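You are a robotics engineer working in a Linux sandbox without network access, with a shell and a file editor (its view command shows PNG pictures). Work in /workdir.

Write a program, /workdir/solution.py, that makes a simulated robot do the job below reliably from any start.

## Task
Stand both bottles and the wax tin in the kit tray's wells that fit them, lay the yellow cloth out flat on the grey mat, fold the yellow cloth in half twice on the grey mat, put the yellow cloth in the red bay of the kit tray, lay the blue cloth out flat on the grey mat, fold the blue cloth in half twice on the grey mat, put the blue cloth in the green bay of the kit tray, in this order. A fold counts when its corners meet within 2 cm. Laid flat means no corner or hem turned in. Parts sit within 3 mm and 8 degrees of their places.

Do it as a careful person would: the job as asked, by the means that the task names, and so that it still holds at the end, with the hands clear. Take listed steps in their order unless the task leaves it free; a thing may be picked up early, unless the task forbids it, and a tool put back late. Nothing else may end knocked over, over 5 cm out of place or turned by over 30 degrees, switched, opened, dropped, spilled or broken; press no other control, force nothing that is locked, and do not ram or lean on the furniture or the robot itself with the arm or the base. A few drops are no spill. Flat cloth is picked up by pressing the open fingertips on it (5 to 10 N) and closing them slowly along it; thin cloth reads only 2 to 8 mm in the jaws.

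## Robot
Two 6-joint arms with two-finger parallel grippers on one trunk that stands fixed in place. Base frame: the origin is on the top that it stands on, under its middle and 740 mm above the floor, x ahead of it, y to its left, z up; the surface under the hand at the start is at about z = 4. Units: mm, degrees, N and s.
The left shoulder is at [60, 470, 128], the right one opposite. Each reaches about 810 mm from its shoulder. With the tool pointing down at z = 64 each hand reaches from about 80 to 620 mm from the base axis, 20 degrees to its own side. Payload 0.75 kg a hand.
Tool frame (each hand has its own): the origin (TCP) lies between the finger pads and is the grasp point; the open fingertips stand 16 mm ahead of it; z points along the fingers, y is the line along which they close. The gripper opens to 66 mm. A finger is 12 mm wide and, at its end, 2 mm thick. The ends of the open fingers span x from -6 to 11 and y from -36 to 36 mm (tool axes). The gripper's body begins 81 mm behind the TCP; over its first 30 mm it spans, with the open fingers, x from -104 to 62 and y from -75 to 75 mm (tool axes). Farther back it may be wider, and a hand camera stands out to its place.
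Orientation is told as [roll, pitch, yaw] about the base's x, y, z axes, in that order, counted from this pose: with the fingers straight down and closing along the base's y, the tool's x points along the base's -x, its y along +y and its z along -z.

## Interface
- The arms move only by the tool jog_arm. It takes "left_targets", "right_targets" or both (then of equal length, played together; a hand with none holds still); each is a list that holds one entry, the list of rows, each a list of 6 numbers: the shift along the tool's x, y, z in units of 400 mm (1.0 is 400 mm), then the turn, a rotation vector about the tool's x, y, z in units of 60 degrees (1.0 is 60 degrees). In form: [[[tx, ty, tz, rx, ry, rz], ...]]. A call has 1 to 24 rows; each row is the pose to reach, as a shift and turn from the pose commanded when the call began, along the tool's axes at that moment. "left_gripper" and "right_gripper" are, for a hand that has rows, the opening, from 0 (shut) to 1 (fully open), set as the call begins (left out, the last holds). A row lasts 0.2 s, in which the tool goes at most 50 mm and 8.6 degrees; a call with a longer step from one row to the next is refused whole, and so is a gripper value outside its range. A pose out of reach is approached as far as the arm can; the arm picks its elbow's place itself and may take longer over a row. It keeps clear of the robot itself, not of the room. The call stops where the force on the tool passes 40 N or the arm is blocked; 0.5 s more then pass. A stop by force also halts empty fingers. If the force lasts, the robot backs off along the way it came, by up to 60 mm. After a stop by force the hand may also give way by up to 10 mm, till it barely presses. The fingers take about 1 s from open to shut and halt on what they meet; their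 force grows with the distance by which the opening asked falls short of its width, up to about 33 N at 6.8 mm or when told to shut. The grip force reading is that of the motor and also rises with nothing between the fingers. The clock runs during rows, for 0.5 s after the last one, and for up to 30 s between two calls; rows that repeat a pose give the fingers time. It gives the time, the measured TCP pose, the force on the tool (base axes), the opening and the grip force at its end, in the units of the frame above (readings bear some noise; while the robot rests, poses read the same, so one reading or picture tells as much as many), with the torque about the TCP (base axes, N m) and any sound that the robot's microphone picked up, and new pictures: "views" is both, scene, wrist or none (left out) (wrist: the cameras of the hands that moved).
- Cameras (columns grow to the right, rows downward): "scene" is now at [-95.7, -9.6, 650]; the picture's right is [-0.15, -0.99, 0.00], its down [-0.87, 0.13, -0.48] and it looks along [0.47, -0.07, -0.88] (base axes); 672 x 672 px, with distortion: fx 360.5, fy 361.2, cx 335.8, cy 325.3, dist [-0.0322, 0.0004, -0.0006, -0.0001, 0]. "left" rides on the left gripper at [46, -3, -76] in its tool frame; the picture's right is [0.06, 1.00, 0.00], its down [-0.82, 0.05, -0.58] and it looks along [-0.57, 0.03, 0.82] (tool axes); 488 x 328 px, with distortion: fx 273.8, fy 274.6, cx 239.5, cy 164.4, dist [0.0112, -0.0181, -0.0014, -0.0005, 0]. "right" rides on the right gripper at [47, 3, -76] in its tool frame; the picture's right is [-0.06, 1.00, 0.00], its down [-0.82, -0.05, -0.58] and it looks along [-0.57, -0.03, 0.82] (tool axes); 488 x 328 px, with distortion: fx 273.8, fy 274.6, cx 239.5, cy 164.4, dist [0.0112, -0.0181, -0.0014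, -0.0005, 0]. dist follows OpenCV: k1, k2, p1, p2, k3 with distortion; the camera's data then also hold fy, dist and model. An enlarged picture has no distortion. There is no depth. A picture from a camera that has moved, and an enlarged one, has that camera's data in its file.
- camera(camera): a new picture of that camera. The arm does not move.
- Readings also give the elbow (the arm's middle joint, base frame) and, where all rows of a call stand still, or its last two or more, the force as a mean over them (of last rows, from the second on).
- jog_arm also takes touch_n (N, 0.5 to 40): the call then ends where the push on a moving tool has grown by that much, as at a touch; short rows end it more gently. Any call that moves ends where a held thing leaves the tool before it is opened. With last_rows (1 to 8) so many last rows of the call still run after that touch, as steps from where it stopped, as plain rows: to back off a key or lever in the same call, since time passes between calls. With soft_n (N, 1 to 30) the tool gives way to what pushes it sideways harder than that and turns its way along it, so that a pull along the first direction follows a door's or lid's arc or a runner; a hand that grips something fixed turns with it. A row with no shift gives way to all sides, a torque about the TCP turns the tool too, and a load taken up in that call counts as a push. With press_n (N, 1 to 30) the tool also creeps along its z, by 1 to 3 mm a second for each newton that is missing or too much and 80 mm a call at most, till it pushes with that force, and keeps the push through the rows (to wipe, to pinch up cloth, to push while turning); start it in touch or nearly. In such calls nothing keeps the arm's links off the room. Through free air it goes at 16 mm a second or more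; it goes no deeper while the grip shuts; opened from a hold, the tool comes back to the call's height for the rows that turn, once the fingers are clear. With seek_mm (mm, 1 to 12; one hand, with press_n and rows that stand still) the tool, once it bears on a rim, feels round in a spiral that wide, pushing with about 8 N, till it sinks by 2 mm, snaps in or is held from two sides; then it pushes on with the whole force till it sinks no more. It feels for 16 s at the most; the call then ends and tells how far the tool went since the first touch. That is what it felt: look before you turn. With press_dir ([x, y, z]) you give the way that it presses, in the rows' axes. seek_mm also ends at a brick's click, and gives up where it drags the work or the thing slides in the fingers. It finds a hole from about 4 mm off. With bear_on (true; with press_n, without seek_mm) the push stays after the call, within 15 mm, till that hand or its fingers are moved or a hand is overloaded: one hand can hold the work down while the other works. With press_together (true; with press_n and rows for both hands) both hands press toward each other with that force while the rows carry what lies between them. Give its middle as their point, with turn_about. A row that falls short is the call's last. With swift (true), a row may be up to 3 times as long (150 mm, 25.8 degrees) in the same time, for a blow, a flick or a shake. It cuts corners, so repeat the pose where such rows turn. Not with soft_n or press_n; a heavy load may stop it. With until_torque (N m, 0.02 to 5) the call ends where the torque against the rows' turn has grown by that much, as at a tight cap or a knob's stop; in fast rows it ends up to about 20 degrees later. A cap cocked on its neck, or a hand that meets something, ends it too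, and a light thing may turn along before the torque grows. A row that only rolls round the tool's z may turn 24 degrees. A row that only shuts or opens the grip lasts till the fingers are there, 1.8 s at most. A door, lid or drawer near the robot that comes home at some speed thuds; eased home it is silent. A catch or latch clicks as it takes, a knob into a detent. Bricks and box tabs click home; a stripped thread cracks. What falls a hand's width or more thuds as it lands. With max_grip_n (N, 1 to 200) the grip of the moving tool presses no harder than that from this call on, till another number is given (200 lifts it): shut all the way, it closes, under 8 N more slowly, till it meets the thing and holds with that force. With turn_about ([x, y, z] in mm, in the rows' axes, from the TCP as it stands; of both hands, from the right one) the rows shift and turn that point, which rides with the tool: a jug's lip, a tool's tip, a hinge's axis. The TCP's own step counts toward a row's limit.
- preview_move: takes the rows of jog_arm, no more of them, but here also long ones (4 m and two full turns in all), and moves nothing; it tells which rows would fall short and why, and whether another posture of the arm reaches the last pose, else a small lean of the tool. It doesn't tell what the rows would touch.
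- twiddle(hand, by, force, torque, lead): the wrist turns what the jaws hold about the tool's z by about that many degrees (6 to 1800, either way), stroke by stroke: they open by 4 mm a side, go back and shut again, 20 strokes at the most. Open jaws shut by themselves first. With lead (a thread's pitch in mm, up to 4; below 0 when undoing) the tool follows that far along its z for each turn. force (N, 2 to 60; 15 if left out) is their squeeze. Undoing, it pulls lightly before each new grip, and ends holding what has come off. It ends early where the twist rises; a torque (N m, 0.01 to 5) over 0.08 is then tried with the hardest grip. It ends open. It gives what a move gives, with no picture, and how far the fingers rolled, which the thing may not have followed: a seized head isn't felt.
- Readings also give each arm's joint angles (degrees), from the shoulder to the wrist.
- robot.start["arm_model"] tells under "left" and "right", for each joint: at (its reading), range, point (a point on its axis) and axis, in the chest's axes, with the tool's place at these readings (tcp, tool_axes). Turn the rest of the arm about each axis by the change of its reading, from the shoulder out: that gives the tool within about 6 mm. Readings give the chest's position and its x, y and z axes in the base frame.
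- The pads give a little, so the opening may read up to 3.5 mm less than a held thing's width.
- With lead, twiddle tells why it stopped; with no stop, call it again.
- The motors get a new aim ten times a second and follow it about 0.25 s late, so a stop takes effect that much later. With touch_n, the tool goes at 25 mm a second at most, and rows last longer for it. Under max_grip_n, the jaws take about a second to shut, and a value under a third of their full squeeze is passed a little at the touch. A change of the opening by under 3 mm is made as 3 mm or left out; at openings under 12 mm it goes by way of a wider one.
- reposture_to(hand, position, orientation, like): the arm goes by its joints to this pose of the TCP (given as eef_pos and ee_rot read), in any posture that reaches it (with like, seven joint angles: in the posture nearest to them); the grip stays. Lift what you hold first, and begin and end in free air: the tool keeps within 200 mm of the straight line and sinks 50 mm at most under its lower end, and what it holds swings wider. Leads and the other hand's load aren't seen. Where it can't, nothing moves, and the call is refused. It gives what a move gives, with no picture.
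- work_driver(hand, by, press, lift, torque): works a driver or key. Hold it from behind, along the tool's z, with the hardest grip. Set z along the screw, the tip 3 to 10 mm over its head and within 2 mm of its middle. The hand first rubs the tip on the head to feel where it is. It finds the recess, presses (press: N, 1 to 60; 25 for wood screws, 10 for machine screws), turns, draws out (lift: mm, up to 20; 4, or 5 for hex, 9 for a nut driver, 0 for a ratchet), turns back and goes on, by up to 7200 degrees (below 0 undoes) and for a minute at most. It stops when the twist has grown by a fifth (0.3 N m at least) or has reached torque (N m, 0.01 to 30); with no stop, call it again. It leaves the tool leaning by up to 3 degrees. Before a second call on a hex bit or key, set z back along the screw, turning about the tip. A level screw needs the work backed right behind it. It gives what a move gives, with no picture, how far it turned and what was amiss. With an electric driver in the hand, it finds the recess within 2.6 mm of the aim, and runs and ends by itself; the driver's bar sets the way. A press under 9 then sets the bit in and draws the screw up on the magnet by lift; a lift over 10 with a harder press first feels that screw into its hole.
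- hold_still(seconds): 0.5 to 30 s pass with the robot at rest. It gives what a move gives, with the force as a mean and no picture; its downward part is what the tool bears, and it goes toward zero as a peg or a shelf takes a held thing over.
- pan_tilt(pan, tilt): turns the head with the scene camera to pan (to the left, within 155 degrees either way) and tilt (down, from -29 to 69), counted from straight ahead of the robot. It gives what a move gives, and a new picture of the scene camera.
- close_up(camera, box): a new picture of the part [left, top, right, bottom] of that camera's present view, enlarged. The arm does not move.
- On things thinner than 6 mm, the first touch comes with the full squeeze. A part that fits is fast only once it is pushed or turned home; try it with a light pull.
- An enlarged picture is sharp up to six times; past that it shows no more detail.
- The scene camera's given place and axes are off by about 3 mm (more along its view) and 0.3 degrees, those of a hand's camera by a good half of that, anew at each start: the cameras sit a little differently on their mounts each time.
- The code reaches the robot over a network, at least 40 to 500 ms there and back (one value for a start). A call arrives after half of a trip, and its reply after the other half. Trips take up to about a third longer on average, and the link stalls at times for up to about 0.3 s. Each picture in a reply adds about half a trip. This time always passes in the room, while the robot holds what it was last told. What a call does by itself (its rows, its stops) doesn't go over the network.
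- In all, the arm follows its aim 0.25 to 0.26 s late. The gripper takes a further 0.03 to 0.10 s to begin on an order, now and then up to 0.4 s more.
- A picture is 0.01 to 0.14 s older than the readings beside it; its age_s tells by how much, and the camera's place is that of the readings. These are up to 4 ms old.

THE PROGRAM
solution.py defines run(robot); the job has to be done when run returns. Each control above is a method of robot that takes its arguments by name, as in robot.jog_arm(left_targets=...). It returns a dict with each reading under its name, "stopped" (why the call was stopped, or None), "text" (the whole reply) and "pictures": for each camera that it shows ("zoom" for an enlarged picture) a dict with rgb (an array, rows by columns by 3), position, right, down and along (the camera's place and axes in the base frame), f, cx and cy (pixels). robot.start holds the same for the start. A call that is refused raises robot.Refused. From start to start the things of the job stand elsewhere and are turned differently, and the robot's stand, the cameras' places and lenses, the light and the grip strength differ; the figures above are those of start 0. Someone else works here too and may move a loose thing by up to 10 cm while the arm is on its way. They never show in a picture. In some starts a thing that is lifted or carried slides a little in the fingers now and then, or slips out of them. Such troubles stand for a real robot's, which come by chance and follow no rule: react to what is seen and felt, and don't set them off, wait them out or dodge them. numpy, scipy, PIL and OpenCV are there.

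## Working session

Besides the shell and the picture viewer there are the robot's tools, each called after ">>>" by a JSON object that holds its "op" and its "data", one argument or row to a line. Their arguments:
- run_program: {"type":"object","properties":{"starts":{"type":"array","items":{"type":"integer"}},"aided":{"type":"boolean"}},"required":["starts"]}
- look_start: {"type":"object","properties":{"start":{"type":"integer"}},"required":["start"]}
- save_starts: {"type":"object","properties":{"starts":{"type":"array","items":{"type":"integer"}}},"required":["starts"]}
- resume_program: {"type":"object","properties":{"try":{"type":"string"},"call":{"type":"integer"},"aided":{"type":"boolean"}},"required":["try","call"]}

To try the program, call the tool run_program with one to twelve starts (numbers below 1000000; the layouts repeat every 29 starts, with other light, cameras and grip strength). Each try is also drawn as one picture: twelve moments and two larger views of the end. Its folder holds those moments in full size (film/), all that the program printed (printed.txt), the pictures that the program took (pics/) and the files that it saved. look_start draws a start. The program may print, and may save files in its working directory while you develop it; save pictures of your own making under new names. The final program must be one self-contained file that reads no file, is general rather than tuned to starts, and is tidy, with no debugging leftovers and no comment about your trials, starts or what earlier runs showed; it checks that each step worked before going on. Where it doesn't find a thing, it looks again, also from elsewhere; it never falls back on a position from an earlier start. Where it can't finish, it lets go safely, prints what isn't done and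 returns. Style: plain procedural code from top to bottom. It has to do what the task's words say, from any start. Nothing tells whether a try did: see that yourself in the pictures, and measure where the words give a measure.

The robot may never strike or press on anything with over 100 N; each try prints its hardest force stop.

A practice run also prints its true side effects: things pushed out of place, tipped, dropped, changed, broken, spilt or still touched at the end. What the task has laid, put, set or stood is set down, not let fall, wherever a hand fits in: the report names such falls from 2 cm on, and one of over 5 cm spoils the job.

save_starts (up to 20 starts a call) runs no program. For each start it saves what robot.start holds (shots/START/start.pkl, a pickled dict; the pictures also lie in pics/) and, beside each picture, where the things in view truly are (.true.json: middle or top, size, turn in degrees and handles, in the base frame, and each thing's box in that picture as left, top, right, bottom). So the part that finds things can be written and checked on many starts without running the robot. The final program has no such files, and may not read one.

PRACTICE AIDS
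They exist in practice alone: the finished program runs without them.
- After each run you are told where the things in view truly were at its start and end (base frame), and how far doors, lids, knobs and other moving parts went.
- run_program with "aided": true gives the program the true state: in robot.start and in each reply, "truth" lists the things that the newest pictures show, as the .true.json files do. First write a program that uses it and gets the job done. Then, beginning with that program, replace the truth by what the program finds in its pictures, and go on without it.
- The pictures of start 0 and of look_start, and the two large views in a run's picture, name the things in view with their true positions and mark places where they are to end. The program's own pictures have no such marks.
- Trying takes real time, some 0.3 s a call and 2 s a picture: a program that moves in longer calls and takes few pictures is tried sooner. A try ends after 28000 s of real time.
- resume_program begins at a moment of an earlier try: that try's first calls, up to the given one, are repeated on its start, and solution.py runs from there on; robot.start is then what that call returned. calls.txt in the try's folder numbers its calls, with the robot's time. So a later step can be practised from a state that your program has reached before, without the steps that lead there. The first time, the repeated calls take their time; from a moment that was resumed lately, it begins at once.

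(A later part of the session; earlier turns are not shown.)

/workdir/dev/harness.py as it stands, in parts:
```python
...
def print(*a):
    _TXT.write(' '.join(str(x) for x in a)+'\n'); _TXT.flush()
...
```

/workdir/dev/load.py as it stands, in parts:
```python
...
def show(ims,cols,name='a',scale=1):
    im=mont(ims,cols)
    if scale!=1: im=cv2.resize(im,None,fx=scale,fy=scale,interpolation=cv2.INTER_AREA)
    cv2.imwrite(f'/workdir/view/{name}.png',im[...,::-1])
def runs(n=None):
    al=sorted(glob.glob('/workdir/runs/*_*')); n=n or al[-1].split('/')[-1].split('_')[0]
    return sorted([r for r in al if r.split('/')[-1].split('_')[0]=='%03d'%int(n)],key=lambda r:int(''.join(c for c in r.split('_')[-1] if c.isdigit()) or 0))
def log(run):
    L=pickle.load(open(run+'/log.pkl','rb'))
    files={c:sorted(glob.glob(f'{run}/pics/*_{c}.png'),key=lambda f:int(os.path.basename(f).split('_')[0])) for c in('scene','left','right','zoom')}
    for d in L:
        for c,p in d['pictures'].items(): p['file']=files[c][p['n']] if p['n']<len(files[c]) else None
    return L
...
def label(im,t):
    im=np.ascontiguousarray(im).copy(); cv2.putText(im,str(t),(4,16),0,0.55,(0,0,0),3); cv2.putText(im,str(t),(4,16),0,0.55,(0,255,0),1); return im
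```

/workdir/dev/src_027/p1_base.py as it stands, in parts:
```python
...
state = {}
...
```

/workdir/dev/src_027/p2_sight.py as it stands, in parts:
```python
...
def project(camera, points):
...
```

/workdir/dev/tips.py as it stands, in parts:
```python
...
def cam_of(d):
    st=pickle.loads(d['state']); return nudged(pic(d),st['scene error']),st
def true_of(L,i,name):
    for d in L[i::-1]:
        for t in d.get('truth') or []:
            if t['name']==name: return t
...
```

>>> {"op": "run_program", "data": {
  "starts": [0,1,2,3,4,5,6,7,8,9,10,11],
  "aided": true
}}

```text
start 0: the program ran to its end; ended at 350 s after 175 calls; force stops 2, the hardest at 40 N; side effects: none; picture: runs/027_start0/film.png
truly, at the start (base frame, mm): white polish bottle middle [347.0, -538.0, 55.0], turned 105.0 degrees; lemon oil bottle middle [552.0, -510.0, 43.0], turned 119.0 degrees; wax tin middle [234.0, -532.0, 17.0], turned -158.0 degrees; yellow cloth middle [217.0, 231.0, 16.0], its own corners [[189.0, 257.0, 2.0], [171.0, 189.0, 36.0], [260.0, 122.0, 7.0], [281.0, 345.0, 5.0]], 40% lying open; grey mat top [345.0, -10.0, 4.0], turned -90.0 degrees; red bay of the kit tray top [267.0, -297.0, 5.0], turned -90.0 degrees; blue cloth middle [496.0, 291.0, 15.0], its own corners [[422.0, 325.0, 1.0], [485.0, 272.0, 1.0], [597.0, 255.0, 1.0], [527.0, 289.0, 33.0]], 23% lying open; green bay of the kit tray top [444.0, -297.0, 5.0], turned -90.0 degrees; kit tray middle [355.0, -330.0, 12.0], turned -90.0 degrees
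truly, at the end (base frame, mm): white polish bottle middle [347.0, -538.0, 55.0], turned 105.0 degrees; lemon oil bottle middle [552.0, -510.0, 43.0], turned 119.0 degrees; wax tin middle [234.0, -532.0, 17.0], turned -158.0 degrees; yellow cloth middle [238.0, -438.0, 28.0], its own corners [[173.0, -424.0, 24.0], [187.0, -418.0, 31.0], [181.0, -477.0, 35.0], [188.0, -493.0, 21.0]], 18% lying open; grey mat top [345.0, -10.0, 4.0], turned -90.0 degrees; red bay of the kit tray top [267.0, -297.0, 5.0], turned -90.0 degrees; blue cloth middle [496.0, 291.0, 15.0], its own corners [[422.0, 325.0, 1.0], [485.0, 272.0, 1.0], [597.0, 255.0, 1.0], [527.0, 289.0, 33.0]], 23% lying open; green bay of the kit tray top [444.0, -297.0, 5.0], turned -90.0 degrees; kit tray middle [355.0, -330.0, 12.0], turned -90.0 degrees

start 1: the program ran to its end; ended at 710 s after 445 calls; force stops 3, the hardest at 40 N; side effects: none; picture: runs/027_start1/film.png
truly, at the start (base frame, mm): white polish bottle middle [180.0, -535.0, 55.0], turned 179.0 degrees; lemon oil bottle middle [386.0, -569.0, 43.0], turned -100.0 degrees; wax tin middle [266.0, -517.0, 17.0], turned 173.0 degrees; yellow cloth middle [287.0, 342.0, 17.0], its own corners [[278.0, 355.0, 1.0], [223.0, 269.0, 18.0], [318.0, 224.0, 1.0], [360.0, 449.0, 5.0]], 41% lying open; grey mat top [395.0, -10.0, 4.0], turned -90.0 degrees; red bay of the kit tray top [317.0, -297.0, 5.0], turned -90.0 degrees; blue cloth middle [554.0, 245.0, 14.0], its own corners [[470.0, 299.0, 1.0], [526.0, 255.0, 1.0], [649.0, 195.0, 1.0], [645.0, 319.0, 1.0]], 30% lying open; green bay of the kit tray top [494.0, -297.0, 5.0], turned -90.0 degrees; kit tray middle [405.0, -330.0, 12.0], turned -90.0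 degrees
truly, at the end (base frame, mm): white polish bottle middle [180.0, -535.0, 55.0], turned 179.0 degrees; lemon oil bottle middle [386.0, -569.0, 43.0], turned -100.0 degrees; wax tin middle [266.0, -517.0, 17.0], turned 173.0 degrees; yellow cloth middle [316.0, -297.0, 10.0], its own corners [[264.0, -249.0, 7.0], [265.0, -214.0, 24.0], [258.0, -234.0, 22.0], [258.0, -266.0, 6.0]], 30% lying open; grey mat top [395.0, -10.0, 4.0], turned -90.0 degrees; red bay of the kit tray top [315.0, -302.0, 5.0], turned -89.0 degrees; blue cloth middle [286.0, 17.0, 12.0], its own corners [[249.0, 82.0, 5.0], [222.0, -47.0, 8.0], [253.0, 82.0, 8.0], [230.0, 47.0, 14.0]], 28% lying open; green bay of the kit tray top [492.0, -299.0, 5.0], turned -89.0 degrees; kit tray middle [404.0, -334.0, 12.0], turned -89.0 degrees

start 2: the program ran to its end; ended at 1112 s after 605 calls; force stops 3, the hardest at 45 N; side effects: none; picture: runs/027_start2/film.png
truly, at the start (base frame, mm): white polish bottle middle [421.0, -581.0, 55.0], turned -85.0 degrees; lemon oil bottle middle [308.0, -534.0, 43.0], turned -30.0 degrees; wax tin middle [533.0, -538.0, 17.0], turned -53.0 degrees; yellow cloth middle [279.0, 255.0, 16.0], its own corners [[252.0, 277.0, 1.0], [199.0, 187.0, 2.0], [284.0, 133.0, 27.0], [386.0, 299.0, 4.0]], 40% lying open; grey mat top [395.0, -10.0, 4.0], turned -90.0 degrees; red bay of the kit tray top [316.0, -297.0, 5.0], turned -90.0 degrees; blue cloth middle [582.0, 227.0, 14.0], its own corners [[503.0, 284.0, 1.0], [554.0, 233.0, 1.0], [691.0, 173.0, 1.0], [640.0, 319.0, 1.0]], 32% lying open; green bay of the kit tray top [493.0, -297.0, 5.0], turned -90.0 degrees; kit tray middle [405.0, -330.0, 12.0], turned -90.0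 degrees
truly, at the end (base frame, mm): white polish bottle middle [421.0, -581.0, 55.0], turned -85.0 degrees; lemon oil bottle middle [308.0, -534.0, 43.0], turned -30.0 degrees; wax tin middle [533.0, -538.0, 17.0], turned -53.0 degrees; yellow cloth middle [309.0, -302.0, 12.0], its own corners [[231.0, -250.0, 7.0], [262.0, -356.0, 18.0], [260.0, -379.0, 6.0], [264.0, -368.0, 15.0]], 31% lying open; grey mat top [395.0, -10.0, 4.0], turned -90.0 degrees; red bay of the kit tray top [316.0, -297.0, 5.0], turned -90.0 degrees; blue cloth middle [582.0, 227.0, 14.0], its own corners [[503.0, 284.0, 1.0], [554.0, 233.0, 1.0], [691.0, 173.0, 1.0], [640.0, 319.0, 1.0]], 32% lying open; green bay of the kit tray top [493.0, -297.0, 5.0], turned -90.0 degrees; kit tray middle [405.0, -330.0, 12.0], turned -90.0 degrees

start 3: the program ran to its end; ended at 835 s after 498 calls; force stops 1, the hardest at 40 N; side effects: none; picture: runs/027_start3/film.png
truly, at the start (base frame, mm): white polish bottle middle [267.0, -634.0, 55.0], turned 23.0 degrees; lemon oil bottle middle [460.0, -589.0, 43.0], turned 18.0 degrees; wax tin middle [583.0, -597.0, 17.0], turned -161.0 degrees; yellow cloth middle [246.0, 256.0, 15.0], its own corners [[248.0, 259.0, 1.0], [169.0, 234.0, 30.0], [237.0, 137.0, 1.0], [350.0, 284.0, 2.0]], 39% lying open; grey mat top [395.0, -60.0, 4.0], turned -90.0 degrees; red bay of the kit tray top [316.0, -347.0, 5.0], turned -90.0 degrees; blue cloth middle [548.0, 212.0, 15.0], its own corners [[459.0, 218.0, 1.0], [532.0, 197.0, 1.0], [639.0, 176.0, 1.0], [615.0, 298.0, 1.0]], 29% lying open; green bay of the kit tray top [493.0, -347.0, 5.0], turned -90.0 degrees; kit tray middle [405.0, -380.0, 12.0], turned -90.0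 degrees
truly, at the end (base frame, mm): white polish bottle middle [267.0, -634.0, 55.0], turned 23.0 degrees; lemon oil bottle middle [460.0, -589.0, 43.0], turned 18.0 degrees; yellow cloth middle [309.0, -332.0, 13.0], its own corners [[236.0, -282.0, 36.0], [266.0, -388.0, 6.0], [259.0, -413.0, 10.0], [263.0, -406.0, 18.0]], 32% lying open; grey mat top [395.0, -60.0, 4.0], turned -90.0 degrees; red bay of the kit tray top [316.0, -347.0, 5.0], turned -90.0 degrees; blue cloth middle [382.0, -47.0, 6.0], its own corners [[227.0, -133.0, 5.0], [453.0, -185.0, 22.0], [532.0, 34.0, 5.0], [307.0, 102.0, 5.0]], 95% lying open; green bay of the kit tray top [493.0, -347.0, 5.0], turned -90.0 degrees; kit tray middle [405.0, -380.0, 12.0], turned -90.0 degrees

start 4: the program ran to its end; ended at 822 s after 525 calls; force stops 2, the hardest at 52 N; side effects: none; picture: runs/027_start4/film.png
truly, at the start (base frame, mm): white polish bottle middle [380.0, -519.0, 55.0], turned 83.0 degrees; lemon oil bottle middle [202.0, -551.0, 43.0], turned 93.0 degrees; wax tin middle [645.0, -528.0, 17.0], turned -30.0 degrees; yellow cloth middle [286.0, 326.0, 14.0], its own corners [[270.0, 340.0, 1.0], [186.0, 272.0, 2.0], [279.0, 204.0, 1.0], [377.0, 380.0, 1.0]], 43% lying open; grey mat top [395.0, -10.0, 4.0], turned -90.0 degrees; red bay of the kit tray top [316.0, -297.0, 5.0], turned -90.0 degrees; blue cloth middle [549.0, 260.0, 17.0], its own corners [[480.0, 307.0, 1.0], [532.0, 247.0, 1.0], [611.0, 166.0, 1.0], [550.0, 234.0, 42.0]], 25% lying open; green bay of the kit tray top [493.0, -297.0, 5.0], turned -90.0 degrees; kit tray middle [405.0, -330.0, 12.0], turned -90.0 degrees
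truly, at the end (base frame, mm): white polish bottle middle [380.0, -519.0, 55.0], turned 83.0 degrees; lemon oil bottle middle [202.0, -551.0, 43.0], turned 93.0 degrees; wax tin middle [645.0, -528.0, 17.0], turned -30.0 degrees; yellow cloth middle [312.0, -304.0, 9.0], its own corners [[262.0, -239.0, 15.0], [254.0, -265.0, 6.0], [255.0, -244.0, 6.0], [242.0, -245.0, 6.0]], 28% lying open; grey mat top [395.0, -10.0, 4.0], turned -90.0 degrees; red bay of the kit tray top [316.0, -298.0, 5.0], turned -90.0 degrees; blue cloth middle [486.0, -311.0, 9.0], its own corners [[416.0, -248.0, 11.0], [427.0, -277.0, 7.0], [419.0, -272.0, 6.0], [433.0, -268.0, 25.0]], 27% lying open; green bay of the kit tray top [493.0, -297.0, 5.0], turned -90.0 degrees; kit tray middle [405.0, -331.0, 12.0], turned -90.0 degrees

start 5: the program ran to its end; ended at 1484 s after 885 calls; force stops 1, the hardest at 54 N; side effects: none; picture: runs/027_start5/film.png
truly, at the start (base frame, mm): white polish bottle middle [129.0, -585.0, 55.0], turned -157.0 degrees; lemon oil bottle middle [321.0, -529.0, 43.0], turned -172.0 degrees; wax tin middle [471.0, -537.0, 17.0], turned 169.0 degrees; yellow cloth middle [137.0, 248.0, 16.0], its own corners [[136.0, 261.0, 1.0], [64.0, 190.0, 21.0], [114.0, 141.0, 6.0], [254.0, 308.0, 2.0]], 40% lying open; grey mat top [295.0, -10.0, 4.0], turned -90.0 degrees; red bay of the kit tray top [216.0, -297.0, 5.0], turned -90.0 degrees; blue cloth middle [465.0, 251.0, 14.0], its own corners [[390.0, 305.0, 1.0], [450.0, 246.0, 1.0], [547.0, 201.0, 1.0], [549.0, 335.0, 1.0]], 31% lying open; green bay of the kit tray top [393.0, -297.0, 5.0], turned -90.0 degrees
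truly, at the end (base frame, mm): white polish bottle middle [129.0, -585.0, 55.0], turned -157.0 degrees; lemon oil bottle middle [321.0, -529.0, 43.0], turned -172.0 degrees; wax tin middle [471.0, -537.0, 17.0], turned 169.0 degrees; yellow cloth middle [231.0, -260.0, 14.0], its own corners [[205.0, -176.0, 5.0], [212.0, -159.0, 12.0], [158.0, -347.0, 30.0], [158.0, -354.0, 6.0]], 43% lying open; grey mat top [295.0, -10.0, 4.0], turned -90.0 degrees; red bay of the kit tray top [216.0, -297.0, 5.0], turned -90.0 degrees; blue cloth middle [465.0, 251.0, 14.0], its own corners [[390.0, 305.0, 1.0], [450.0, 246.0, 1.0], [547.0, 201.0, 1.0], [549.0, 335.0, 1.0]], 31% lying open; green bay of the kit tray top [393.0, -297.0, 5.0], turned -90.0 degrees; kit tray middle [305.0, -330.0, 12.0], turned -90.0 degrees

start 6: the program ran to its end; ended at 845 s after 515 calls; force stops 1, the hardest at 40 N; side effects: none; picture: runs/027_start6/film.png
truly, at the start (base frame, mm): white polish bottle middle [371.0, -511.0, 55.0], turned -114.0 degrees; lemon oil bottle middle [472.0, -568.0, 43.0], turned 166.0 degrees; wax tin middle [204.0, -515.0, 17.0], turned -61.0 degrees; yellow cloth middle [264.0, 292.0, 15.0], its own corners [[224.0, 283.0, 1.0], [223.0, 194.0, 2.0], [325.0, 186.0, 8.0], [317.0, 374.0, 1.0]], 42% lying open; grey mat top [395.0, -10.0, 4.0], turned -90.0 degrees; red bay of the kit tray top [316.0, -297.0, 5.0], turned -90.0 degrees; blue cloth middle [568.0, 302.0, 15.0], its own corners [[482.0, 286.0, 1.0], [562.0, 287.0, 1.0], [677.0, 333.0, 1.0], [564.0, 417.0, 1.0]], 32% lying open; green bay of the kit tray top [493.0, -297.0, 5.0], turned -90.0 degrees; kit tray middle [405.0, -330.0, 12.0], turned -90.0 degrees
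truly, at the end (base frame, mm): white polish bottle middle [371.0, -511.0, 55.0], turned -114.0 degrees; lemon oil bottle middle [472.0, -568.0, 43.0], turned 166.0 degrees; wax tin middle [204.0, -515.0, 17.0], turned -61.0 degrees; yellow cloth middle [291.0, -15.0, 18.0], its own corners [[267.0, 134.0, 5.0], [265.0, -62.0, 22.0], [278.0, -144.0, 23.0], [243.0, -74.0, 44.0]], 40% lying open; grey mat top [395.0, -10.0, 4.0], turned -90.0 degrees; red bay of the kit tray top [316.0, -297.0, 5.0], turned -90.0 degrees; blue cloth middle [298.0, -11.0, 9.0], its own corners [[239.0, -79.0, 19.0], [244.0, -52.0, 12.0], [244.0, 110.0, 5.0], [250.0, 88.0, 5.0]], 40% lying open; green bay of the kit tray top [493.0, -297.0, 5.0], turned -90.0 degrees; kit tray middle [405.0, -330.0, 12.0], turned -90.0 degrees

start 7: the program ran to its end; ended at 827 s after 479 calls; force stops 3, the hardest at 43 N; side effects: none; picture: runs/027_start7/film.png
truly, at the start (base frame, mm): white polish bottle middle [375.0, -566.0, 55.0], turned -136.0 degrees; lemon oil bottle middle [516.0, -588.0, 43.0], turned 52.0 degrees; wax tin middle [211.0, -581.0, 17.0], turned 179.0 degrees; yellow cloth middle [177.0, 240.0, 17.0], its own corners [[174.0, 234.0, 1.0], [105.0, 203.0, 21.0], [241.0, 139.0, 1.0], [244.0, 333.0, 1.0]], 37% lying open; grey mat top [345.0, -60.0, 4.0], turned -90.0 degrees; red bay of the kit tray top [266.0, -347.0, 5.0], turned -90.0 degrees; blue cloth middle [478.0, 209.0, 13.0], its own corners [[403.0, 249.0, 3.0], [473.0, 192.0, 0.0], [562.0, 168.0, 1.0], [550.0, 290.0, 14.0]], 26% lying open; green bay of the kit tray top [443.0, -347.0, 5.0], turned -90.0 degrees; kit tray middle [355.0, -380.0, 12.0], turned -90.0 degrees
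truly, at the end (base frame, mm): white polish bottle middle [375.0, -566.0, 55.0], turned -136.0 degrees; lemon oil bottle middle [516.0, -588.0, 43.0], turned 52.0 degrees; wax tin middle [211.0, -581.0, 17.0], turned 179.0 degrees; yellow cloth middle [263.0, -340.0, 10.0], its own corners [[202.0, -304.0, 6.0], [217.0, -275.0, 15.0], [220.0, -259.0, 21.0], [203.0, -303.0, 6.0]], 29% lying open; grey mat top [345.0, -60.0, 4.0], turned -90.0 degrees; red bay of the kit tray top [266.0, -347.0, 5.0], turned -90.0 degrees; blue cloth middle [255.0, -22.0, 10.0], its own corners [[211.0, 45.0, 20.0], [219.0, 54.0, 5.0], [163.0, -78.0, 1.0], [210.0, 39.0, 12.0]], 33% lying open; green bay of the kit tray top [443.0, -347.0, 5.0], turned -90.0 degrees; kit tray middle [355.0, -380.0, 12.0], turned -90.0 degrees

start 8: the program ran to its end; ended at 1493 s after 899 calls; force stops 1, the hardest at 40 N; side effects: none; picture: runs/027_start8/film.png
truly, at the start (base frame, mm): white polish bottle middle [208.0, -515.0, 55.0], turned -150.0 degrees; lemon oil bottle middle [462.0, -502.0, 43.0], turned -141.0 degrees; wax tin middle [396.0, -630.0, 17.0], turned 77.0 degrees; yellow cloth middle [284.0, 319.0, 15.0], its own corners [[275.0, 334.0, 1.0], [227.0, 229.0, 1.0], [318.0, 206.0, 1.0], [369.0, 426.0, 5.0]], 43% lying open; grey mat top [395.0, -10.0, 4.0], turned -90.0 degrees; red bay of the kit tray top [316.0, -297.0, 5.0], turned -90.0 degrees; blue cloth middle [571.0, 243.0, 14.0], its own corners [[478.0, 259.0, 1.0], [556.0, 231.0, 1.0], [678.0, 226.0, 1.0], [621.0, 344.0, 1.0]], 31% lying open; green bay of the kit tray top [493.0, -297.0, 5.0], turned -90.0 degrees; kit tray middle [405.0, -330.0, 12.0], turned -90.0 degrees
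truly, at the end (base frame, mm): white polish bottle middle [208.0, -515.0, 55.0], turned -150.0 degrees; lemon oil bottle middle [462.0, -502.0, 43.0], turned -141.0 degrees; yellow cloth middle [314.0, -299.0, 8.0], its own corners [[256.0, -281.0, 26.0], [260.0, -250.0, 6.0], [263.0, -249.0, 6.0], [256.0, -224.0, 6.0]], 28% lying open; grey mat top [395.0, -10.0, 4.0], turned -90.0 degrees; red bay of the kit tray top [316.0, -297.0, 5.0], turned -90.0 degrees; blue cloth middle [289.0, -371.0, 23.0], its own corners [[204.0, -445.0, 44.0], [225.0, -435.0, 44.0], [257.0, -263.0, 25.0], [260.0, -265.0, 18.0]], 38% lying open; green bay of the kit tray top [493.0, -297.0, 5.0], turned -90.0 degrees; kit tray middle [405.0, -330.0, 12.0], turned -90.0 degrees

start 9: the program ran to its end; ended at 1048 s after 673 calls; force stops 1, the hardest at 48 N; side effects: none; picture: runs/027_start9/film.png
truly, at the start (base frame, mm): white polish bottle middle [350.0, -628.0, 55.0], turned 91.0 degrees; lemon oil bottle middle [600.0, -546.0, 43.0], turned -76.0 degrees; wax tin middle [421.0, -558.0, 17.0], turned -155.0 degrees; yellow cloth middle [252.0, 242.0, 14.0], its own corners [[230.0, 255.0, 1.0], [182.0, 176.0, 1.0], [240.0, 119.0, 5.0], [378.0, 304.0, 4.0]], 46% lying open; grey mat top [395.0, -10.0, 4.0], turned -90.0 degrees; red bay of the kit tray top [316.0, -297.0, 5.0], turned -90.0 degrees; blue cloth middle [501.0, 276.0, 13.0], its own corners [[417.0, 321.0, 1.0], [476.0, 266.0, 1.0], [604.0, 231.0, 1.0], [532.0, 268.0, 13.0]], 27% lying open; green bay of the kit tray top [493.0, -297.0, 5.0], turned -90.0 degrees
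truly, at the end (base frame, mm): white polish bottle middle [350.0, -628.0, 55.0], turned 91.0 degrees; wax tin middle [421.0, -558.0, 17.0], turned -155.0 degrees; yellow cloth middle [382.0, -19.0, 6.0], its own corners [[233.0, -120.0, 5.0], [294.0, 121.0, 7.0], [519.0, 87.0, 16.0], [480.0, -151.0, 8.0]], 93% lying open; grey mat top [395.0, -10.0, 4.0], turned -90.0 degrees; red bay of the kit tray top [316.0, -297.0, 5.0], turned -90.0 degrees; blue cloth middle [501.0, 276.0, 13.0], its own corners [[417.0, 321.0, 1.0], [476.0, 266.0, 1.0], [604.0, 231.0, 1.0], [532.0, 268.0, 13.0]], 27% lying open; green bay of the kit tray top [493.0, -297.0, 5.0], turned -90.0 degrees; kit tray middle [405.0, -330.0, 12.0], turned -90.0 degrees

start 10: the program ran to its end; ended at 744 s after 451 calls; force stops 6, the hardest at 40 N; side effects: none; picture: runs/027_start10/film.png
truly, at the start (base frame, mm): white polish bottle middle [352.0, -521.0, 55.0], turned 57.0 degrees; lemon oil bottle middle [366.0, -592.0, 43.0], turned 113.0 degrees; wax tin middle [572.0, -540.0, 17.0], turned -10.0 degrees; yellow cloth middle [265.0, 297.0, 19.0], its own corners [[269.0, 308.0, 1.0], [197.0, 236.0, 1.0], [241.0, 198.0, 1.0], [374.0, 306.0, 3.0]], 33% lying open; grey mat top [395.0, -10.0, 4.0], turned -90.0 degrees; red bay of the kit tray top [316.0, -297.0, 5.0], turned -90.0 degrees; blue cloth middle [519.0, 340.0, 16.0], its own corners [[428.0, 351.0, 1.0], [500.0, 332.0, 1.0], [613.0, 303.0, 1.0], [548.0, 346.0, 26.0]], 25% lying open; green bay of the kit tray top [493.0, -297.0, 5.0], turned -90.0 degrees; kit tray middle [405.0, -330.0, 12.0], turned -90.0 degrees
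truly, at the end (base frame, mm): white polish bottle middle [352.0, -521.0, 55.0], turned 57.0 degrees; wax tin middle [572.0, -540.0, 17.0], turned -10.0 degrees; yellow cloth middle [312.0, -302.0, 11.0], its own corners [[256.0, -252.0, 20.0], [252.0, -239.0, 11.0], [242.0, -257.0, 6.0], [257.0, -245.0, 8.0]], 24% lying open; grey mat top [395.0, -10.0, 4.0], turned -90.0 degrees; red bay of the kit tray top [316.0, -297.0, 5.0], turned -90.0 degrees; blue cloth middle [292.0, -50.0, 8.0], its own corners [[248.0, -167.0, 5.0], [259.0, -175.0, 13.0], [225.0, 61.0, 2.0], [241.0, 80.0, 5.0]], 48% lying open; kit tray middle [405.0, -330.0, 12.0], turned -90.0 degrees

start 11: the program ran to its end; ended at 875 s after 532 calls; force stops 2, the hardest at 40 N; side effects: none; picture: runs/027_start11/film.png
truly, at the start (base frame, mm): white polish bottle middle [486.0, -515.0, 55.0], turned 177.0 degrees; lemon oil bottle middle [530.0, -587.0, 43.0], turned -125.0 degrees; wax tin middle [355.0, -547.0, 17.0], turned -103.0 degrees; yellow cloth middle [278.0, 325.0, 15.0], its own corners [[269.0, 328.0, 1.0], [242.0, 234.0, 1.0], [299.0, 216.0, 1.0], [360.0, 433.0, 6.0]], 41% lying open; grey mat top [395.0, -10.0, 4.0], turned -90.0 degrees; red bay of the kit tray top [316.0, -297.0, 5.0], turned -90.0 degrees; blue cloth middle [565.0, 263.0, 14.0], its own corners [[470.0, 273.0, 1.0], [545.0, 260.0, 1.0], [678.0, 267.0, 1.0], [615.0, 357.0, 1.0]], 30% lying open; green bay of the kit tray top [493.0, -297.0, 5.0], turned -90.0 degrees; kit tray middle [405.0, -330.0, 12.0], turned -90.0 degrees
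truly, at the end (base frame, mm): white polish bottle middle [486.0, -515.0, 55.0], turned 177.0 degrees; lemon oil bottle middle [530.0, -587.0, 43.0], turned -125.0 degrees; wax tin middle [355.0, -547.0, 17.0], turned -103.0 degrees; yellow cloth middle [313.0, -283.0, 14.0], its own corners [[266.0, -366.0, 13.0], [264.0, -353.0, 6.0], [224.0, -219.0, 30.0], [264.0, -333.0, 26.0]], 33% lying open; grey mat top [395.0, -10.0, 4.0], turned -90.0 degrees; red bay of the kit tray top [316.0, -297.0, 5.0], turned -90.0 degrees; blue cloth middle [565.0, 263.0, 14.0], its own corners [[470.0, 273.0, 1.0], [545.0, 260.0, 1.0], [678.0, 267.0, 1.0], [615.0, 357.0, 1.0]], 30% lying open; green bay of the kit tray top [493.0, -297.0, 5.0], turned -90.0 degrees; kit tray middle [405.0, -330.0, 12.0], turned -90.0 degrees
```

```bash
cd /workdir; cat > /tmp/s.py <<'E'
import re,sys
run=sys.argv[1]
import glob
for d in sorted(glob.glob(f'runs/{run}_start*'),key=lambda s:int(s.split('start')[1])):
    out=[];ph=''
    for l in open(d+'/printed.txt'):
        l=l.strip()
        if l.startswith('CASE'):
            o=dict(x.split('=') for x in l.split()[3:]); out.append('\n'+l.split()[1]+l.split()[2][0]+' '+' '.join(k[:2]+o[k] for k in ('way','pleat','face','tilt','low','open','nose','free'))); ph=''
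        elif l in('FOLD1','FOLD2','EVEN','STOW','TAKEBACK'): ph=l
        elif l.startswith('PINCH') and ph: out.append('g'+'/'.join(re.findall(r"'[lr]', ([\d.]+)",l)))
        elif l.startswith('OWN'):
            t=l.split()[1]; out.append(t+('@'+l.split('t=')[1] if t=='flat' else re.search(r't=\d+ (.*)',l).group(1).replace(' ','')))
        elif l.startswith(('SETBACK','GIVEUP')): out.append(('!' if ph else 's!')+l.split(None,1)[1][:14])
    print(' '.join(out),end='')
print()
E
cp /tmp/s.py dev/sum.py; python3 dev/sum.py 027
```

```text
(no output)
```

```bash
cd /workdir; sed -i 's/^import re,sys/import re,sys/' dev/sum.py; ls runs | tail -3; python3 dev/sum.py 027 | head -3; head -30 runs/027_start0/printed.txt | cut -c1-200; cat dev/g.sh
```

```text
027_start7
027_start8
027_start9

#!/bin/bash
# g.sh run pattern
for r in $(ls -d /workdir/runs/$1_* | sort -V); do echo "== ${r##*_}"; grep -E "$2" $r/log.txt | sed 's/^ *//; s/\. / /g; s/\.\]/]/g; s/  */ /g; s/\[ /[/g' | cut -c1-${3:-170}; done
```

```bash
cd /workdir; sed -i 's#/printed.txt#/log.txt#' dev/sum.py; python3 dev/sum.py 027
```

```text
0y waR pl44 fa0 ti3.5 lo8 op13 no22 frlift s!stopped in row flat@263 g8.3/8.3 one[2,15] g2.9 !the yellow clo
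1y waL pl44 fa12 ti3.5 lo8 op13 no22 frslide flat@311 g5.4/7.5 one[5,7] g2.0 two[52,52] g1.0 nose[37,37] even[45,45] g1.7 bay[52,55] 
1b waL pl36 fa12 ti5.5 lo8 op34 no22 frslide flat@620 g6.1/2.0 one[3,4] g1.7 g1.7 g2.0 two[133,133] !bad fold
2y waL pl36 fa0 ti3.5 lo8 op13 no16 frlift flat@312 g5.8/7.4 one[2,14] g1.8 g2.3 two[137,140] !bad fold 
2y waR pl44 fa0 ti5.5 lo8 op34 no16 frlift flat@981 g3.0/5.1 one[2,7] g2.1 two[20,22] g61.4 nose[20,22] even[20,22] g3.2 bay[132,132]
3y waR pl36 fa12 ti3.5 lo11 op34 no16 frslide flat@274 g2.1/3.6 one[4,19] g2.1 two[21,21] g2.3 nose[19,23] even[21,26] g2.3 bay[133,136] 
3b waL pl44 fa12 ti5.5 lo11 op34 no16 frslide s!the blue cloth
4y waL pl44 fa0 ti5.5 lo11 op34 no22 frlift flat@188 g8.2/7.1 one[18,41] g21.0 two[59,60] g0.6 nose[56,58] even[58,59] g2.3 bay[27,29] 
4b waL pl36 fa0 ti3.5 lo11 op34 no22 frlift flat@699 g6.1/5.9 one[11,8] g2.5 two[29,31] g1.7 nose[32,32] even[33,33] g2.1 bay[31,31]
5y waL pl44 fa12 ti5.5 lo11 op34 no22 frslide flat@492 g3.7/6.3 one[20,11] !out of reach 
5y waR pl36 fa12 ti3.5 lo11 op34 no22 frslide flat@1371 g5.7/7.8 one[10,7] g2.3 two[39,41] g2.1 nose[28,32] even[33,37] g2.3 bay[202,202]
6y waR pl36 fa0 ti5.5 lo8 op13 no16 frlift flat@441 g8.2/5.8 one[12,6] g2.5 two[28,30] g3.8 nose[28,39] even[20,30] g2.2 bay[199,199] 
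6b waL pl44 fa0 ti3.5 lo8 op34 no16 frlift flat@750 g1.9/7.3 one[13,2] g0.0 g1.6 g2.1 !the blue cloth
7y waL pl36 fa12 ti5.5 lo8 op13 no16 frslide flat@374 g2.2/8.7 one[6,2] g1.6 g2.2 two[14,28] g5.3 nose[13,20] even[20,28] g9.3 bay[48,51] 
7b waL pl44 fa12 ti3.5 lo8 op34 no16 frslide flat@749 g3.1/7.1 one[5,15] g9.0 two[143,143] !bad fold
8y waL pl44 fa0 ti3.5 lo8 op13 no22 frlift flat@228 g3.8/5.9 one[4,13] g2.4 two[24,36] g9.1 nose[15,41] even[23,35] g7.7 bay[26,27] 
8b waR pl36 fa0 ti5.5 lo8 op34 no22 frlift s!stopped in row flat@1414 g7.0/4.2 one[8,5] g3.1 !the blue cloth
9y waR pl44 fa12 ti3.5 lo11 op34 no22 frslide flat@156 g2.2/6.4 one[16,19] g1.7 g1.4 g0.0 !the cloth was  
9y waL pl36 fa12 ti5.5 lo11 op34 no22 frslide flat@421 g2.0/1.7 one[4,15] g1.7 g2.0 two[111,112] !bad fold 
9y waL pl44 fa0 ti3.5 lo8 op13 no22 frlift s!the yellow clo
10y waL pl36 fa0 ti3.5 lo11 op34 no16 frlift flat@285 g2.3/2.3 one[3,9] g1.8 g2.3 two[40,40] g1.4 nose[32,32] even[26,28] g2.5 bay[21,21] 
10b waL pl44 fa0 ti5.5 lo11 op34 no16 frlift flat@664 g2.3/2.1 one[5,6] g1.6 g1.8 g1.8 !the cloth was 
11y waL pl36 fa12 ti3.5 lo11 op34 no16 frslide flat@221 g5.0/6.8 one[2,16] g1.8 g1.8 g1.8 !the cloth was  
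11y waR pl44 fa12 ti5.5 lo11 op34 no16 frslide flat@747 g3.2/3.2 one[18,6] g1.8 g2.5 two[27,29] g5.4 nose[17,30] even[23,27] g2.2 bay[153,154]
```

```bash
cd /workdir; cat > dev/s2.py <<'E'
import re,sys,glob,numpy as np
run=sys.argv[1]; tags=sys.argv[2].split(',')
for d in sorted(glob.glob(f'runs/{run}_start*'),key=lambda s:int(s.split('start')[1])):
    out=[]
    for l in open(d+'/log.txt'):
        l=l.strip()
        if l.startswith('CASE'):
            o=dict(x.split('=') for x in l.split()[3:]); head=l.split()[1]+l.split()[2][0]+' '+' '.join(k[:2]+o[k] for k in sys.argv[3].split(',')); first=True; ref=None
        elif l.startswith(('OWN','WATCH')):
            t=l.split()[1]; c=np.array(eval(re.search(r'\[\[.*\]\]',l).group(0)))
            if t=='one': ref=c[3] if o.get('way','L')=='L' else c[2]; ref=ref*[1,1,0]
            if t in tags:
                if first: print('\n'+head,end=''); first=False
                r=ref if t not in('bay','flat') else c[3]*[1,1,0]
                print(' |',t,' '.join('%d,%d,%d'%tuple(p) for p in c-r),end='')
print()
E
python3 dev/s2.py 027 one,down,off,two way,low,open
```

```text
0y waR lo8 op13 | one -12,239,16 -10,-11,21 0,0,5 -10,239,5 | down -7,32,33 -11,-9,21 0,0,5 -8,27,19 | off -7,-31,39 -13,-13,10 0,0,5 -7,-18,32
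1y waL lo8 op13 | one 2,-5,18 0,-250,20 3,-256,7 0,0,5 | down 5,-6,19 30,-55,23 27,-58,24 -1,-2,6 | off 4,7,12 25,-8,30 32,-16,27 -1,-2,5 | two 2,7,6 -5,50,7 1,35,22 -1,-2,5
1b waL lo8 op34 | one 3,-1,13 -5,-256,13 -4,-252,5 0,0,6 | down -12,-44,13 25,-60,11 1,-185,32 8,-8,6 | off -12,-43,14 14,-1,6 -20,-137,8 8,-8,5 | two -12,-43,14 11,-8,8 -20,-137,8 7,-8,5
2y waL lo8 op13 | one -1,2,10 7,-244,18 -1,-255,9 0,0,5 | down -6,-6,7 14,-48,7 -36,-172,20 -2,-3,5 | off -7,3,5 16,-13,19 -50,-122,1 -3,-3,5 | two -7,3,5 18,-4,32 -51,-122,1 -3,-3,5
2y waR lo8 op34 | one 4,244,24 -1,7,16 0,0,14 2,244,14 | down 10,10,29 1,6,19 0,0,14 17,31,32 | off 0,-11,6 0,3,16 0,-1,12 13,4,15 | two 0,-11,6 0,3,16 0,-1,12 13,4,15
3y waR lo11 op34 | one -17,258,15 -5,18,9 0,0,8 -14,256,10 | down 8,45,43 -5,21,10 0,0,8 12,46,37 | off -3,0,15 -5,20,8 0,0,7 1,16,19 | two -3,0,15 -5,20,8 0,0,7 1,16,19
4y waL lo11 op34 | one 2,18,5 -15,-229,15 16,-256,5 0,0,5 | down -2,3,5 -5,-15,43 22,-21,25 -4,-18,5 | off -1,9,5 -19,20,7 24,36,11 -4,-18,5 | two -1,9,5 -19,20,8 24,34,14 -4,-18,5
4b waL lo11 op34 | one 9,-6,9 2,-248,15 7,-242,7 0,0,11 | down 8,-6,10 1,-44,31 14,-50,15 -1,-1,11 | off 8,-3,5 -12,18,15 -3,9,25 -1,0,5 | two 8,-3,5 -12,18,16 -3,9,25 -1,0,5
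5y waL lo11 op34 | one -5,19,13 -23,-231,15 -23,-242,13 0,0,5
5y waR lo11 op34 | one -5,231,12 -7,-1,30 0,0,5 -7,241,5 | down 28,2,46 -1,7,35 -1,1,6 16,30,43 | off 8,-28,6 -11,-7,21 -1,1,5 11,-36,24 | two 6,-26,4 -11,-7,21 -1,1,5 10,-36,20
6y waR lo8 op13 | one 1,251,5 5,4,21 0,0,8 11,245,13 | down 14,37,36 7,6,23 0,0,9 18,44,11 | off 11,-19,24 -1,-2,12 0,0,6 15,11,31 | two 11,-19,24 -1,-2,12 0,0,6 14,9,31
6b waL lo8 op34 | one -11,6,12 -9,-242,14 -9,-244,7 0,0,5 | down -11,5,17 -6,-162,19 -11,-182,15 0,0,5 | off -7,24,6 -5,-139,13 -11,-165,20 0,0,4
7y waL lo8 op13 | one -1,6,9 1,-245,15 -1,-244,12 0,0,5 | down 0,4,10 5,-51,20 7,-38,9 0,0,5 | off -3,5,5 7,-11,27 7,-3,16 1,2,5 | two -3,5,5 0,-9,29 2,-3,16 1,2,5
7b waL lo8 op34 | one -3,4,19 10,-237,22 5,-251,5 0,0,13 | down -4,-7,18 8,-14,24 -37,-165,4 0,-8,13 | off 1,3,13 11,2,6 -45,-124,1 -1,-5,11 | two 1,-1,20 9,8,5 -47,-124,1 0,-7,12
8y waL lo8 op13 | one 3,-2,11 1,-245,20 -5,-256,5 0,0,6 | down 3,-2,11 20,-28,38 31,-51,24 0,0,6 | off 1,0,6 9,17,23 20,-19,37 0,0,5 | two 0,-1,6 9,21,5 8,13,38 0,0,5
8b waR lo8 op34 | one -4,247,20 2,5,24 0,0,17 3,244,13 | down -10,31,36 2,4,24 -2,-1,16 5,36,27 | off -13,-29,20 -5,-8,11 -4,-3,8 3,-9,33
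9y waR lo11 op34 | one -8,240,9 16,-10,16 0,0,5 -4,255,11
9y waL lo11 op34 | one 2,-4,19 -1,-249,15 2,-234,14 0,0,5 | down -11,-23,15 0,-56,11 -27,-157,11 1,-9,5 | off -11,-11,13 8,-23,9 -33,-114,11 1,-8,5 | two -11,-12,12 9,-25,8 -33,-114,12 1,-8,5
10y waL lo11 op34 | one -3,-1,6 -1,-248,17 -1,-257,9 0,0,6 | down -22,-22,4 2,-38,35 10,-39,30 -2,-6,9 | off -20,-14,4 -1,21,5 5,9,7 -3,-6,6 | two -19,-15,4 -1,21,7 5,9,8 -3,-6,6
10b waL lo11 op34 | one 4,3,12 7,-246,13 3,-251,5 0,0,5
11y waL lo11 op34 | one 2,1,9 4,-240,17 0,-256,5 0,0,9
11y waR lo11 op34 | one 10,255,10 -3,5,5 0,0,5 16,238,5 | down -2,29,31 -1,1,5 1,-2,5 16,43,17 | off 1,-11,15 -5,0,5 1,-3,5 11,15,22 | two 1,-9,20 -5,0,5 1,-3,5 12,16,22
```

```bash
cd /workdir; cat > /tmp/p.py <<'E'
import re,sys,glob,numpy as np
for d in sorted(glob.glob(f'runs/027_start*'),key=lambda s:int(s.split('start')[1])):
    ph=''
    for l in open(d+'/log.txt'):
        l=l.strip()
        if l.startswith('CASE'):
            o=dict(x.split('=') for x in l.split()[3:]); head=l.split()[1]+l.split()[2][0]+' '+o['way']+' t'+o['tilt']; ph=''
        elif l in('FOLD1','FOLD2','EVEN','STOW','TAKEBACK'):
            ph=l
            if l=='FOLD2': print('\n'+head,'end',(c[[1,2]] if o['way']=='L' else c[[0,3]])[:,1],end='')
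        elif l.startswith('OWN one'): c=np.array(eval(re.search(r'\[\[.*\]\]',l).group(0)))
        elif l.startswith('PINCH') and ph=='FOLD2': print(' |',re.sub(r"[\[\]()']|r', ",'',l[6:]),end='')
E
python3 /tmp/p.py; cat dev/sq.py; cat dev/v1.py | head -30
```

```text
0y R t3.5 end [85 85] | 0 2.9, 17, at 1.9 z 8.2 tilt 3.8
1y L t3.5 end [-151 -157] | 0 2.0, 18, at -0.1 z 9.1 tilt 3.2
1b L t5.5 end [-160 -156] | 0 1.7, -3, at 0.9 z 10.4 tilt 4.9 | 0 1.7, 16, at 1.2 z 12.6 tilt 7.6 | 4 2.0, -2, at 2.4 z 12.1 tilt 8.3
2y L t3.5 end [-146 -157] | 0 1.8, 3, at 1.0 z 9.3 tilt 3.5 | 0 2.3, 13, at 1.7 z 11.1 tilt 5.7
2y R t5.5 end [92 92] | 0 2.1, 15, at 3.3 z 8.8 tilt 5.7
3y R t3.5 end [44 42] | 0 2.1, 15, at 0.9 z 4.8 tilt 3.9
4y L t5.5 end [-153 -180] | 0 21.0, -6, at 0.4 z 9.1 tilt 5.6
4b L t3.5 end [-161 -155] | 0 2.5, 17, at 1.0 z 10.1 tilt 2.7
5y L t5.5 end [-147 -158]
5y R t3.5 end [83 93] | 0 2.3, 17, at 0.5 z 6.2 tilt 3.0
6y R t5.5 end [91 85] | 0 2.5, 16, at 2.2 z 9.0 tilt 6.0
6b L t3.5 end [-152 -154] | 0 0.0, 16, at 2.2 z 12.5 tilt 2.8 | 0 1.6, 16, at 1.6 z 12.9 tilt 5.1 | 4 2.1, 15, at 4.1 z 14.0 tilt 6.3
7y L t5.5 end [-199 -198] | 0 1.6, -5, at 0.1 z 6.4 tilt 5.7 | 0 2.2, 17, at 0.6 z 7.8 tilt 8.1
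7b L t3.5 end [-191 -205] | 0 9.0, -2, at 1.2 z 5.4 tilt 3.5
8y L t3.5 end [-151 -162] | 0 2.4, 19, at 0.4 z 9.1 tilt 3.0
8b R t5.5 end [87 84] | 0 3.1, 16, at 0.3 z 9.0 tilt 4.8
9y R t3.5 end [76 91] | 0 1.7, 16, at -0.9 z 10.4 tilt 3.4 | 0 1.4, 16, at 2.7 z 11.2 tilt 5.4 | 4 0.0, 14, at 4.9 z 11.7 tilt 6.7
9y L t5.5 end [-162 -147] | 0 1.7, -2, at -0.4 z 11.4 tilt 4.6 | 0 2.0, 14, at 2.1 z 13.6 tilt 7.2
10y L t3.5 end [-153 -162] | 0 1.8, 7, at 0.7 z 10.5 tilt 2.7 | 0 2.3, 3, at 1.4 z 11.4 tilt 5.0
10b L t5.5 end [-155 -160] | 0 1.6, -3, at 1.3 z 10.7 tilt 4.7 | 0 1.8, 5, at 0.1 z 11.8 tilt 7.1 | 4 1.8, -4, at 2.0 z 12.8 tilt 8.2
11y L t3.5 end [-150 -166] | 0 1.8, 1, at 0.7 z 10.6 tilt 2.7 | 0 1.8, -4, at 1.7 z 11.2 tilt 4.5 | 4 1.8, 17, at 5.7 z 13.7 tilt 6.4
11y R t5.5 end [97 80] | 0 1.8, 15, at 3.4 z 11.2 tilt 6.3 | 0 2.5, 16, at 6.1 z 12.0 tilt 8.2import sys; sys.path.insert(0,'/workdir/dev')
from tips import *
# sq.py run cols size start:first:last ... : the see_cloth zooms in a row, labelled with what came before
n,cols,S=sys.argv[1],int(sys.argv[2]),int(sys.argv[3]); ims=[]
for a in sys.argv[4:]:
    s,lo,hi=a.split(':'); r=[r for r in runs(n) if r.split('start')[-1]==s][0]; L=log(r); k=0; what=''
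    for i,d in enumerate(L):
        for x in ('iron','slide','stretch_and_lay','hang_and_trail','fold_flat','fold_again','stow'):
            if x in d['stack']: what=x[:7]
        if 'zoom' in d['pictures'] and ('see_cloth' in d['stack'] or 'see_stowed' in d['stack'][-2:]):
            if int(lo)<=k<=int(hi):
                cam,st=cam_of(d); state.update(st); t=true_of(L,i,st.get('colour','yellow')+' cloth')
                im=draw(cam,None,t,st.get('shift',np.zeros(3)),5.5); im=label(cv2.resize(im,(S,S),interpolation=cv2.INTER_AREA),f'{s}:{k} #{i} {what}')
                if t:
                    for c in np.array(t['own_corners'])+st['shift']:
                        p=np.clip(project(cam,c[None])[0]*S/cam['rgb'].shape[1::-1]+[3,12],[0,28],S-20).astype(int); cv2.putText(im,'%d'%(c[2]-5),tuple(p),0,.45,(255,255,255),1)
                ims.append(im)
            k+=1; what=''
show(ims,cols)
import sys; sys.path.insert(0,'/workdir/dev')
from tips import *
# v1.py run tag step cols start:nth ... : rectified, contrast-raised views of the cloth after 'one' or 'two'
n,tag,step,cols=sys.argv[1],sys.argv[2],float(sys.argv[3]),int(sys.argv[4]); ims=[]
for a in sys.argv[5:]:
    s,nth=a.split(':'); r=[r for r in runs(n) if r.split('start')[-1]==s][0]; L=log(r)
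    lines=open(r+'/log.txt').read().split('\n'); hits=[]
    for k,l in enumerate(lines):
        if l.strip().startswith('OWN '+tag): hits.append(int([x for x in lines[:k] if x.startswith('#') and 'zoom:' in x][-1].split()[0][1:]))
    i=hits[int(nth)]; cam,st=cam_of(L[i]); state.update(st); t=true_of(L,i,st['colour']+' cloth')
    c=np.array(t['own_corners'])+st['shift']; c=c[st['order']] if 'order' in st else c
    m=np.array(t['corners'])[:,:2].mean(0)+st['shift'][:2]; hx=145 if tag=='one' else 90
    X,Y=np.meshgrid(m[0]+np.arange(hx,-hx,-step),m[1]+np.arange(90,-90,-step),indexing='ij')
    px=project(cam,np.stack([X,Y,X*0+8],-1)).astype(np.float32)
    im=cv2.remap(cam['rgb'],px[...,0],px[...,1],cv2.INTER_LINEAR); g=im.astype(np.float32).mean(2)
    mask=cv2.remap(cloth_mask(cam,st['colour'],free_table()).astype(np.uint8),px[...,0],px[...,1],cv2.INTER_NEAREST)>0
    v=np.clip(170+(cv2.GaussianBlur(g,(0,0),0.8)/np.median(g[mask])-1)*700,0,255).astype(np.uint8); im=np.where(mask[...,None],v[...,None],np.array([20,60,90],np.uint8)).copy()
    for k,p in enumerate(c):
        q=on_plane(cam,project(cam,p[None]),8)[0]; cv2.circle(im,(int((m[1]+90-q[1])/step),int((m[0]+hx-q[0])/step)),3,[(255,0,0),(0,160,0),(0,0,0),(255,0,255)][k],-1)
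    ims.append(label(im,a))
show(ims,cols)
```

```bash
cd /workdir; cat > dev/v2.py <<'E'
import sys; sys.path.insert(0,'/workdir/dev')
from tips import *
# v2.py run tag cols size start:nth ... : raw zooms (contrast raised) that go with the nth 'OWN tag' line
n,tag,cols,S=sys.argv[1],sys.argv[2],int(sys.argv[3]),int(sys.argv[4]); ims=[]
for a in sys.argv[5:]:
    s,nth=a.split(':'); r=[r for r in runs(n) if r.split('start')[-1]==s][0]; L=log(r)
    lines=open(r+'/log.txt').read().split('\n')
    for tg in tag.split(','):
        hits=[int([x for x in lines[:k] if x.startswith('#') and 'zoom:' in x][-1].split()[0][1:]) for k,l in enumerate(lines) if l.strip().startswith('OWN '+tg)]
        i=hits[int(nth)]; cam,st=cam_of(L[i]); state.update(st); t=true_of(L,i,st['colour']+' cloth')
        c=np.array(t['own_corners'])+st['shift']; c=c[st['order']] if 'order' in st else c
        q=project(cam,np.array(t['corners'])[:,:2].tolist() and np.insert(np.array(t['corners'])[:,:2]+st['shift'][:2],2,10,1)); m=q.mean(0); h=np.abs(q-m).max()*1.15
        M=np.array([[S/2/h,0,S/2-m[0]*S/2/h],[0,S/2/h,S/2-m[1]*S/2/h]]); im=cv2.warpAffine(cam['rgb'],M,(S,S),flags=cv2.INTER_CUBIC)
        g=cv2.GaussianBlur(im.astype(np.float32),(0,0),0.9); ref=np.median(g[S//3:2*S//3,S//3:2*S//3].mean(2)); im=np.clip(175*(g/ref)**2.2,0,255).astype(np.uint8)
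        for k,p in enumerate(project(cam,c)): cv2.circle(im,tuple((M@[*p,1]).astype(int)),3,[(255,0,0),(0,160,0),(0,0,0),(255,0,255)][k],-1)
        ims.append(label(im,a+' '+tg))
show(ims,cols)
E
python3 dev/v2.py 027 two 4 350 2:1 3:0 5:0 6:0 11:0 1:0 4:1 7:0 8:0 10:0 4:0 1:1
```

```text
(no output)
```

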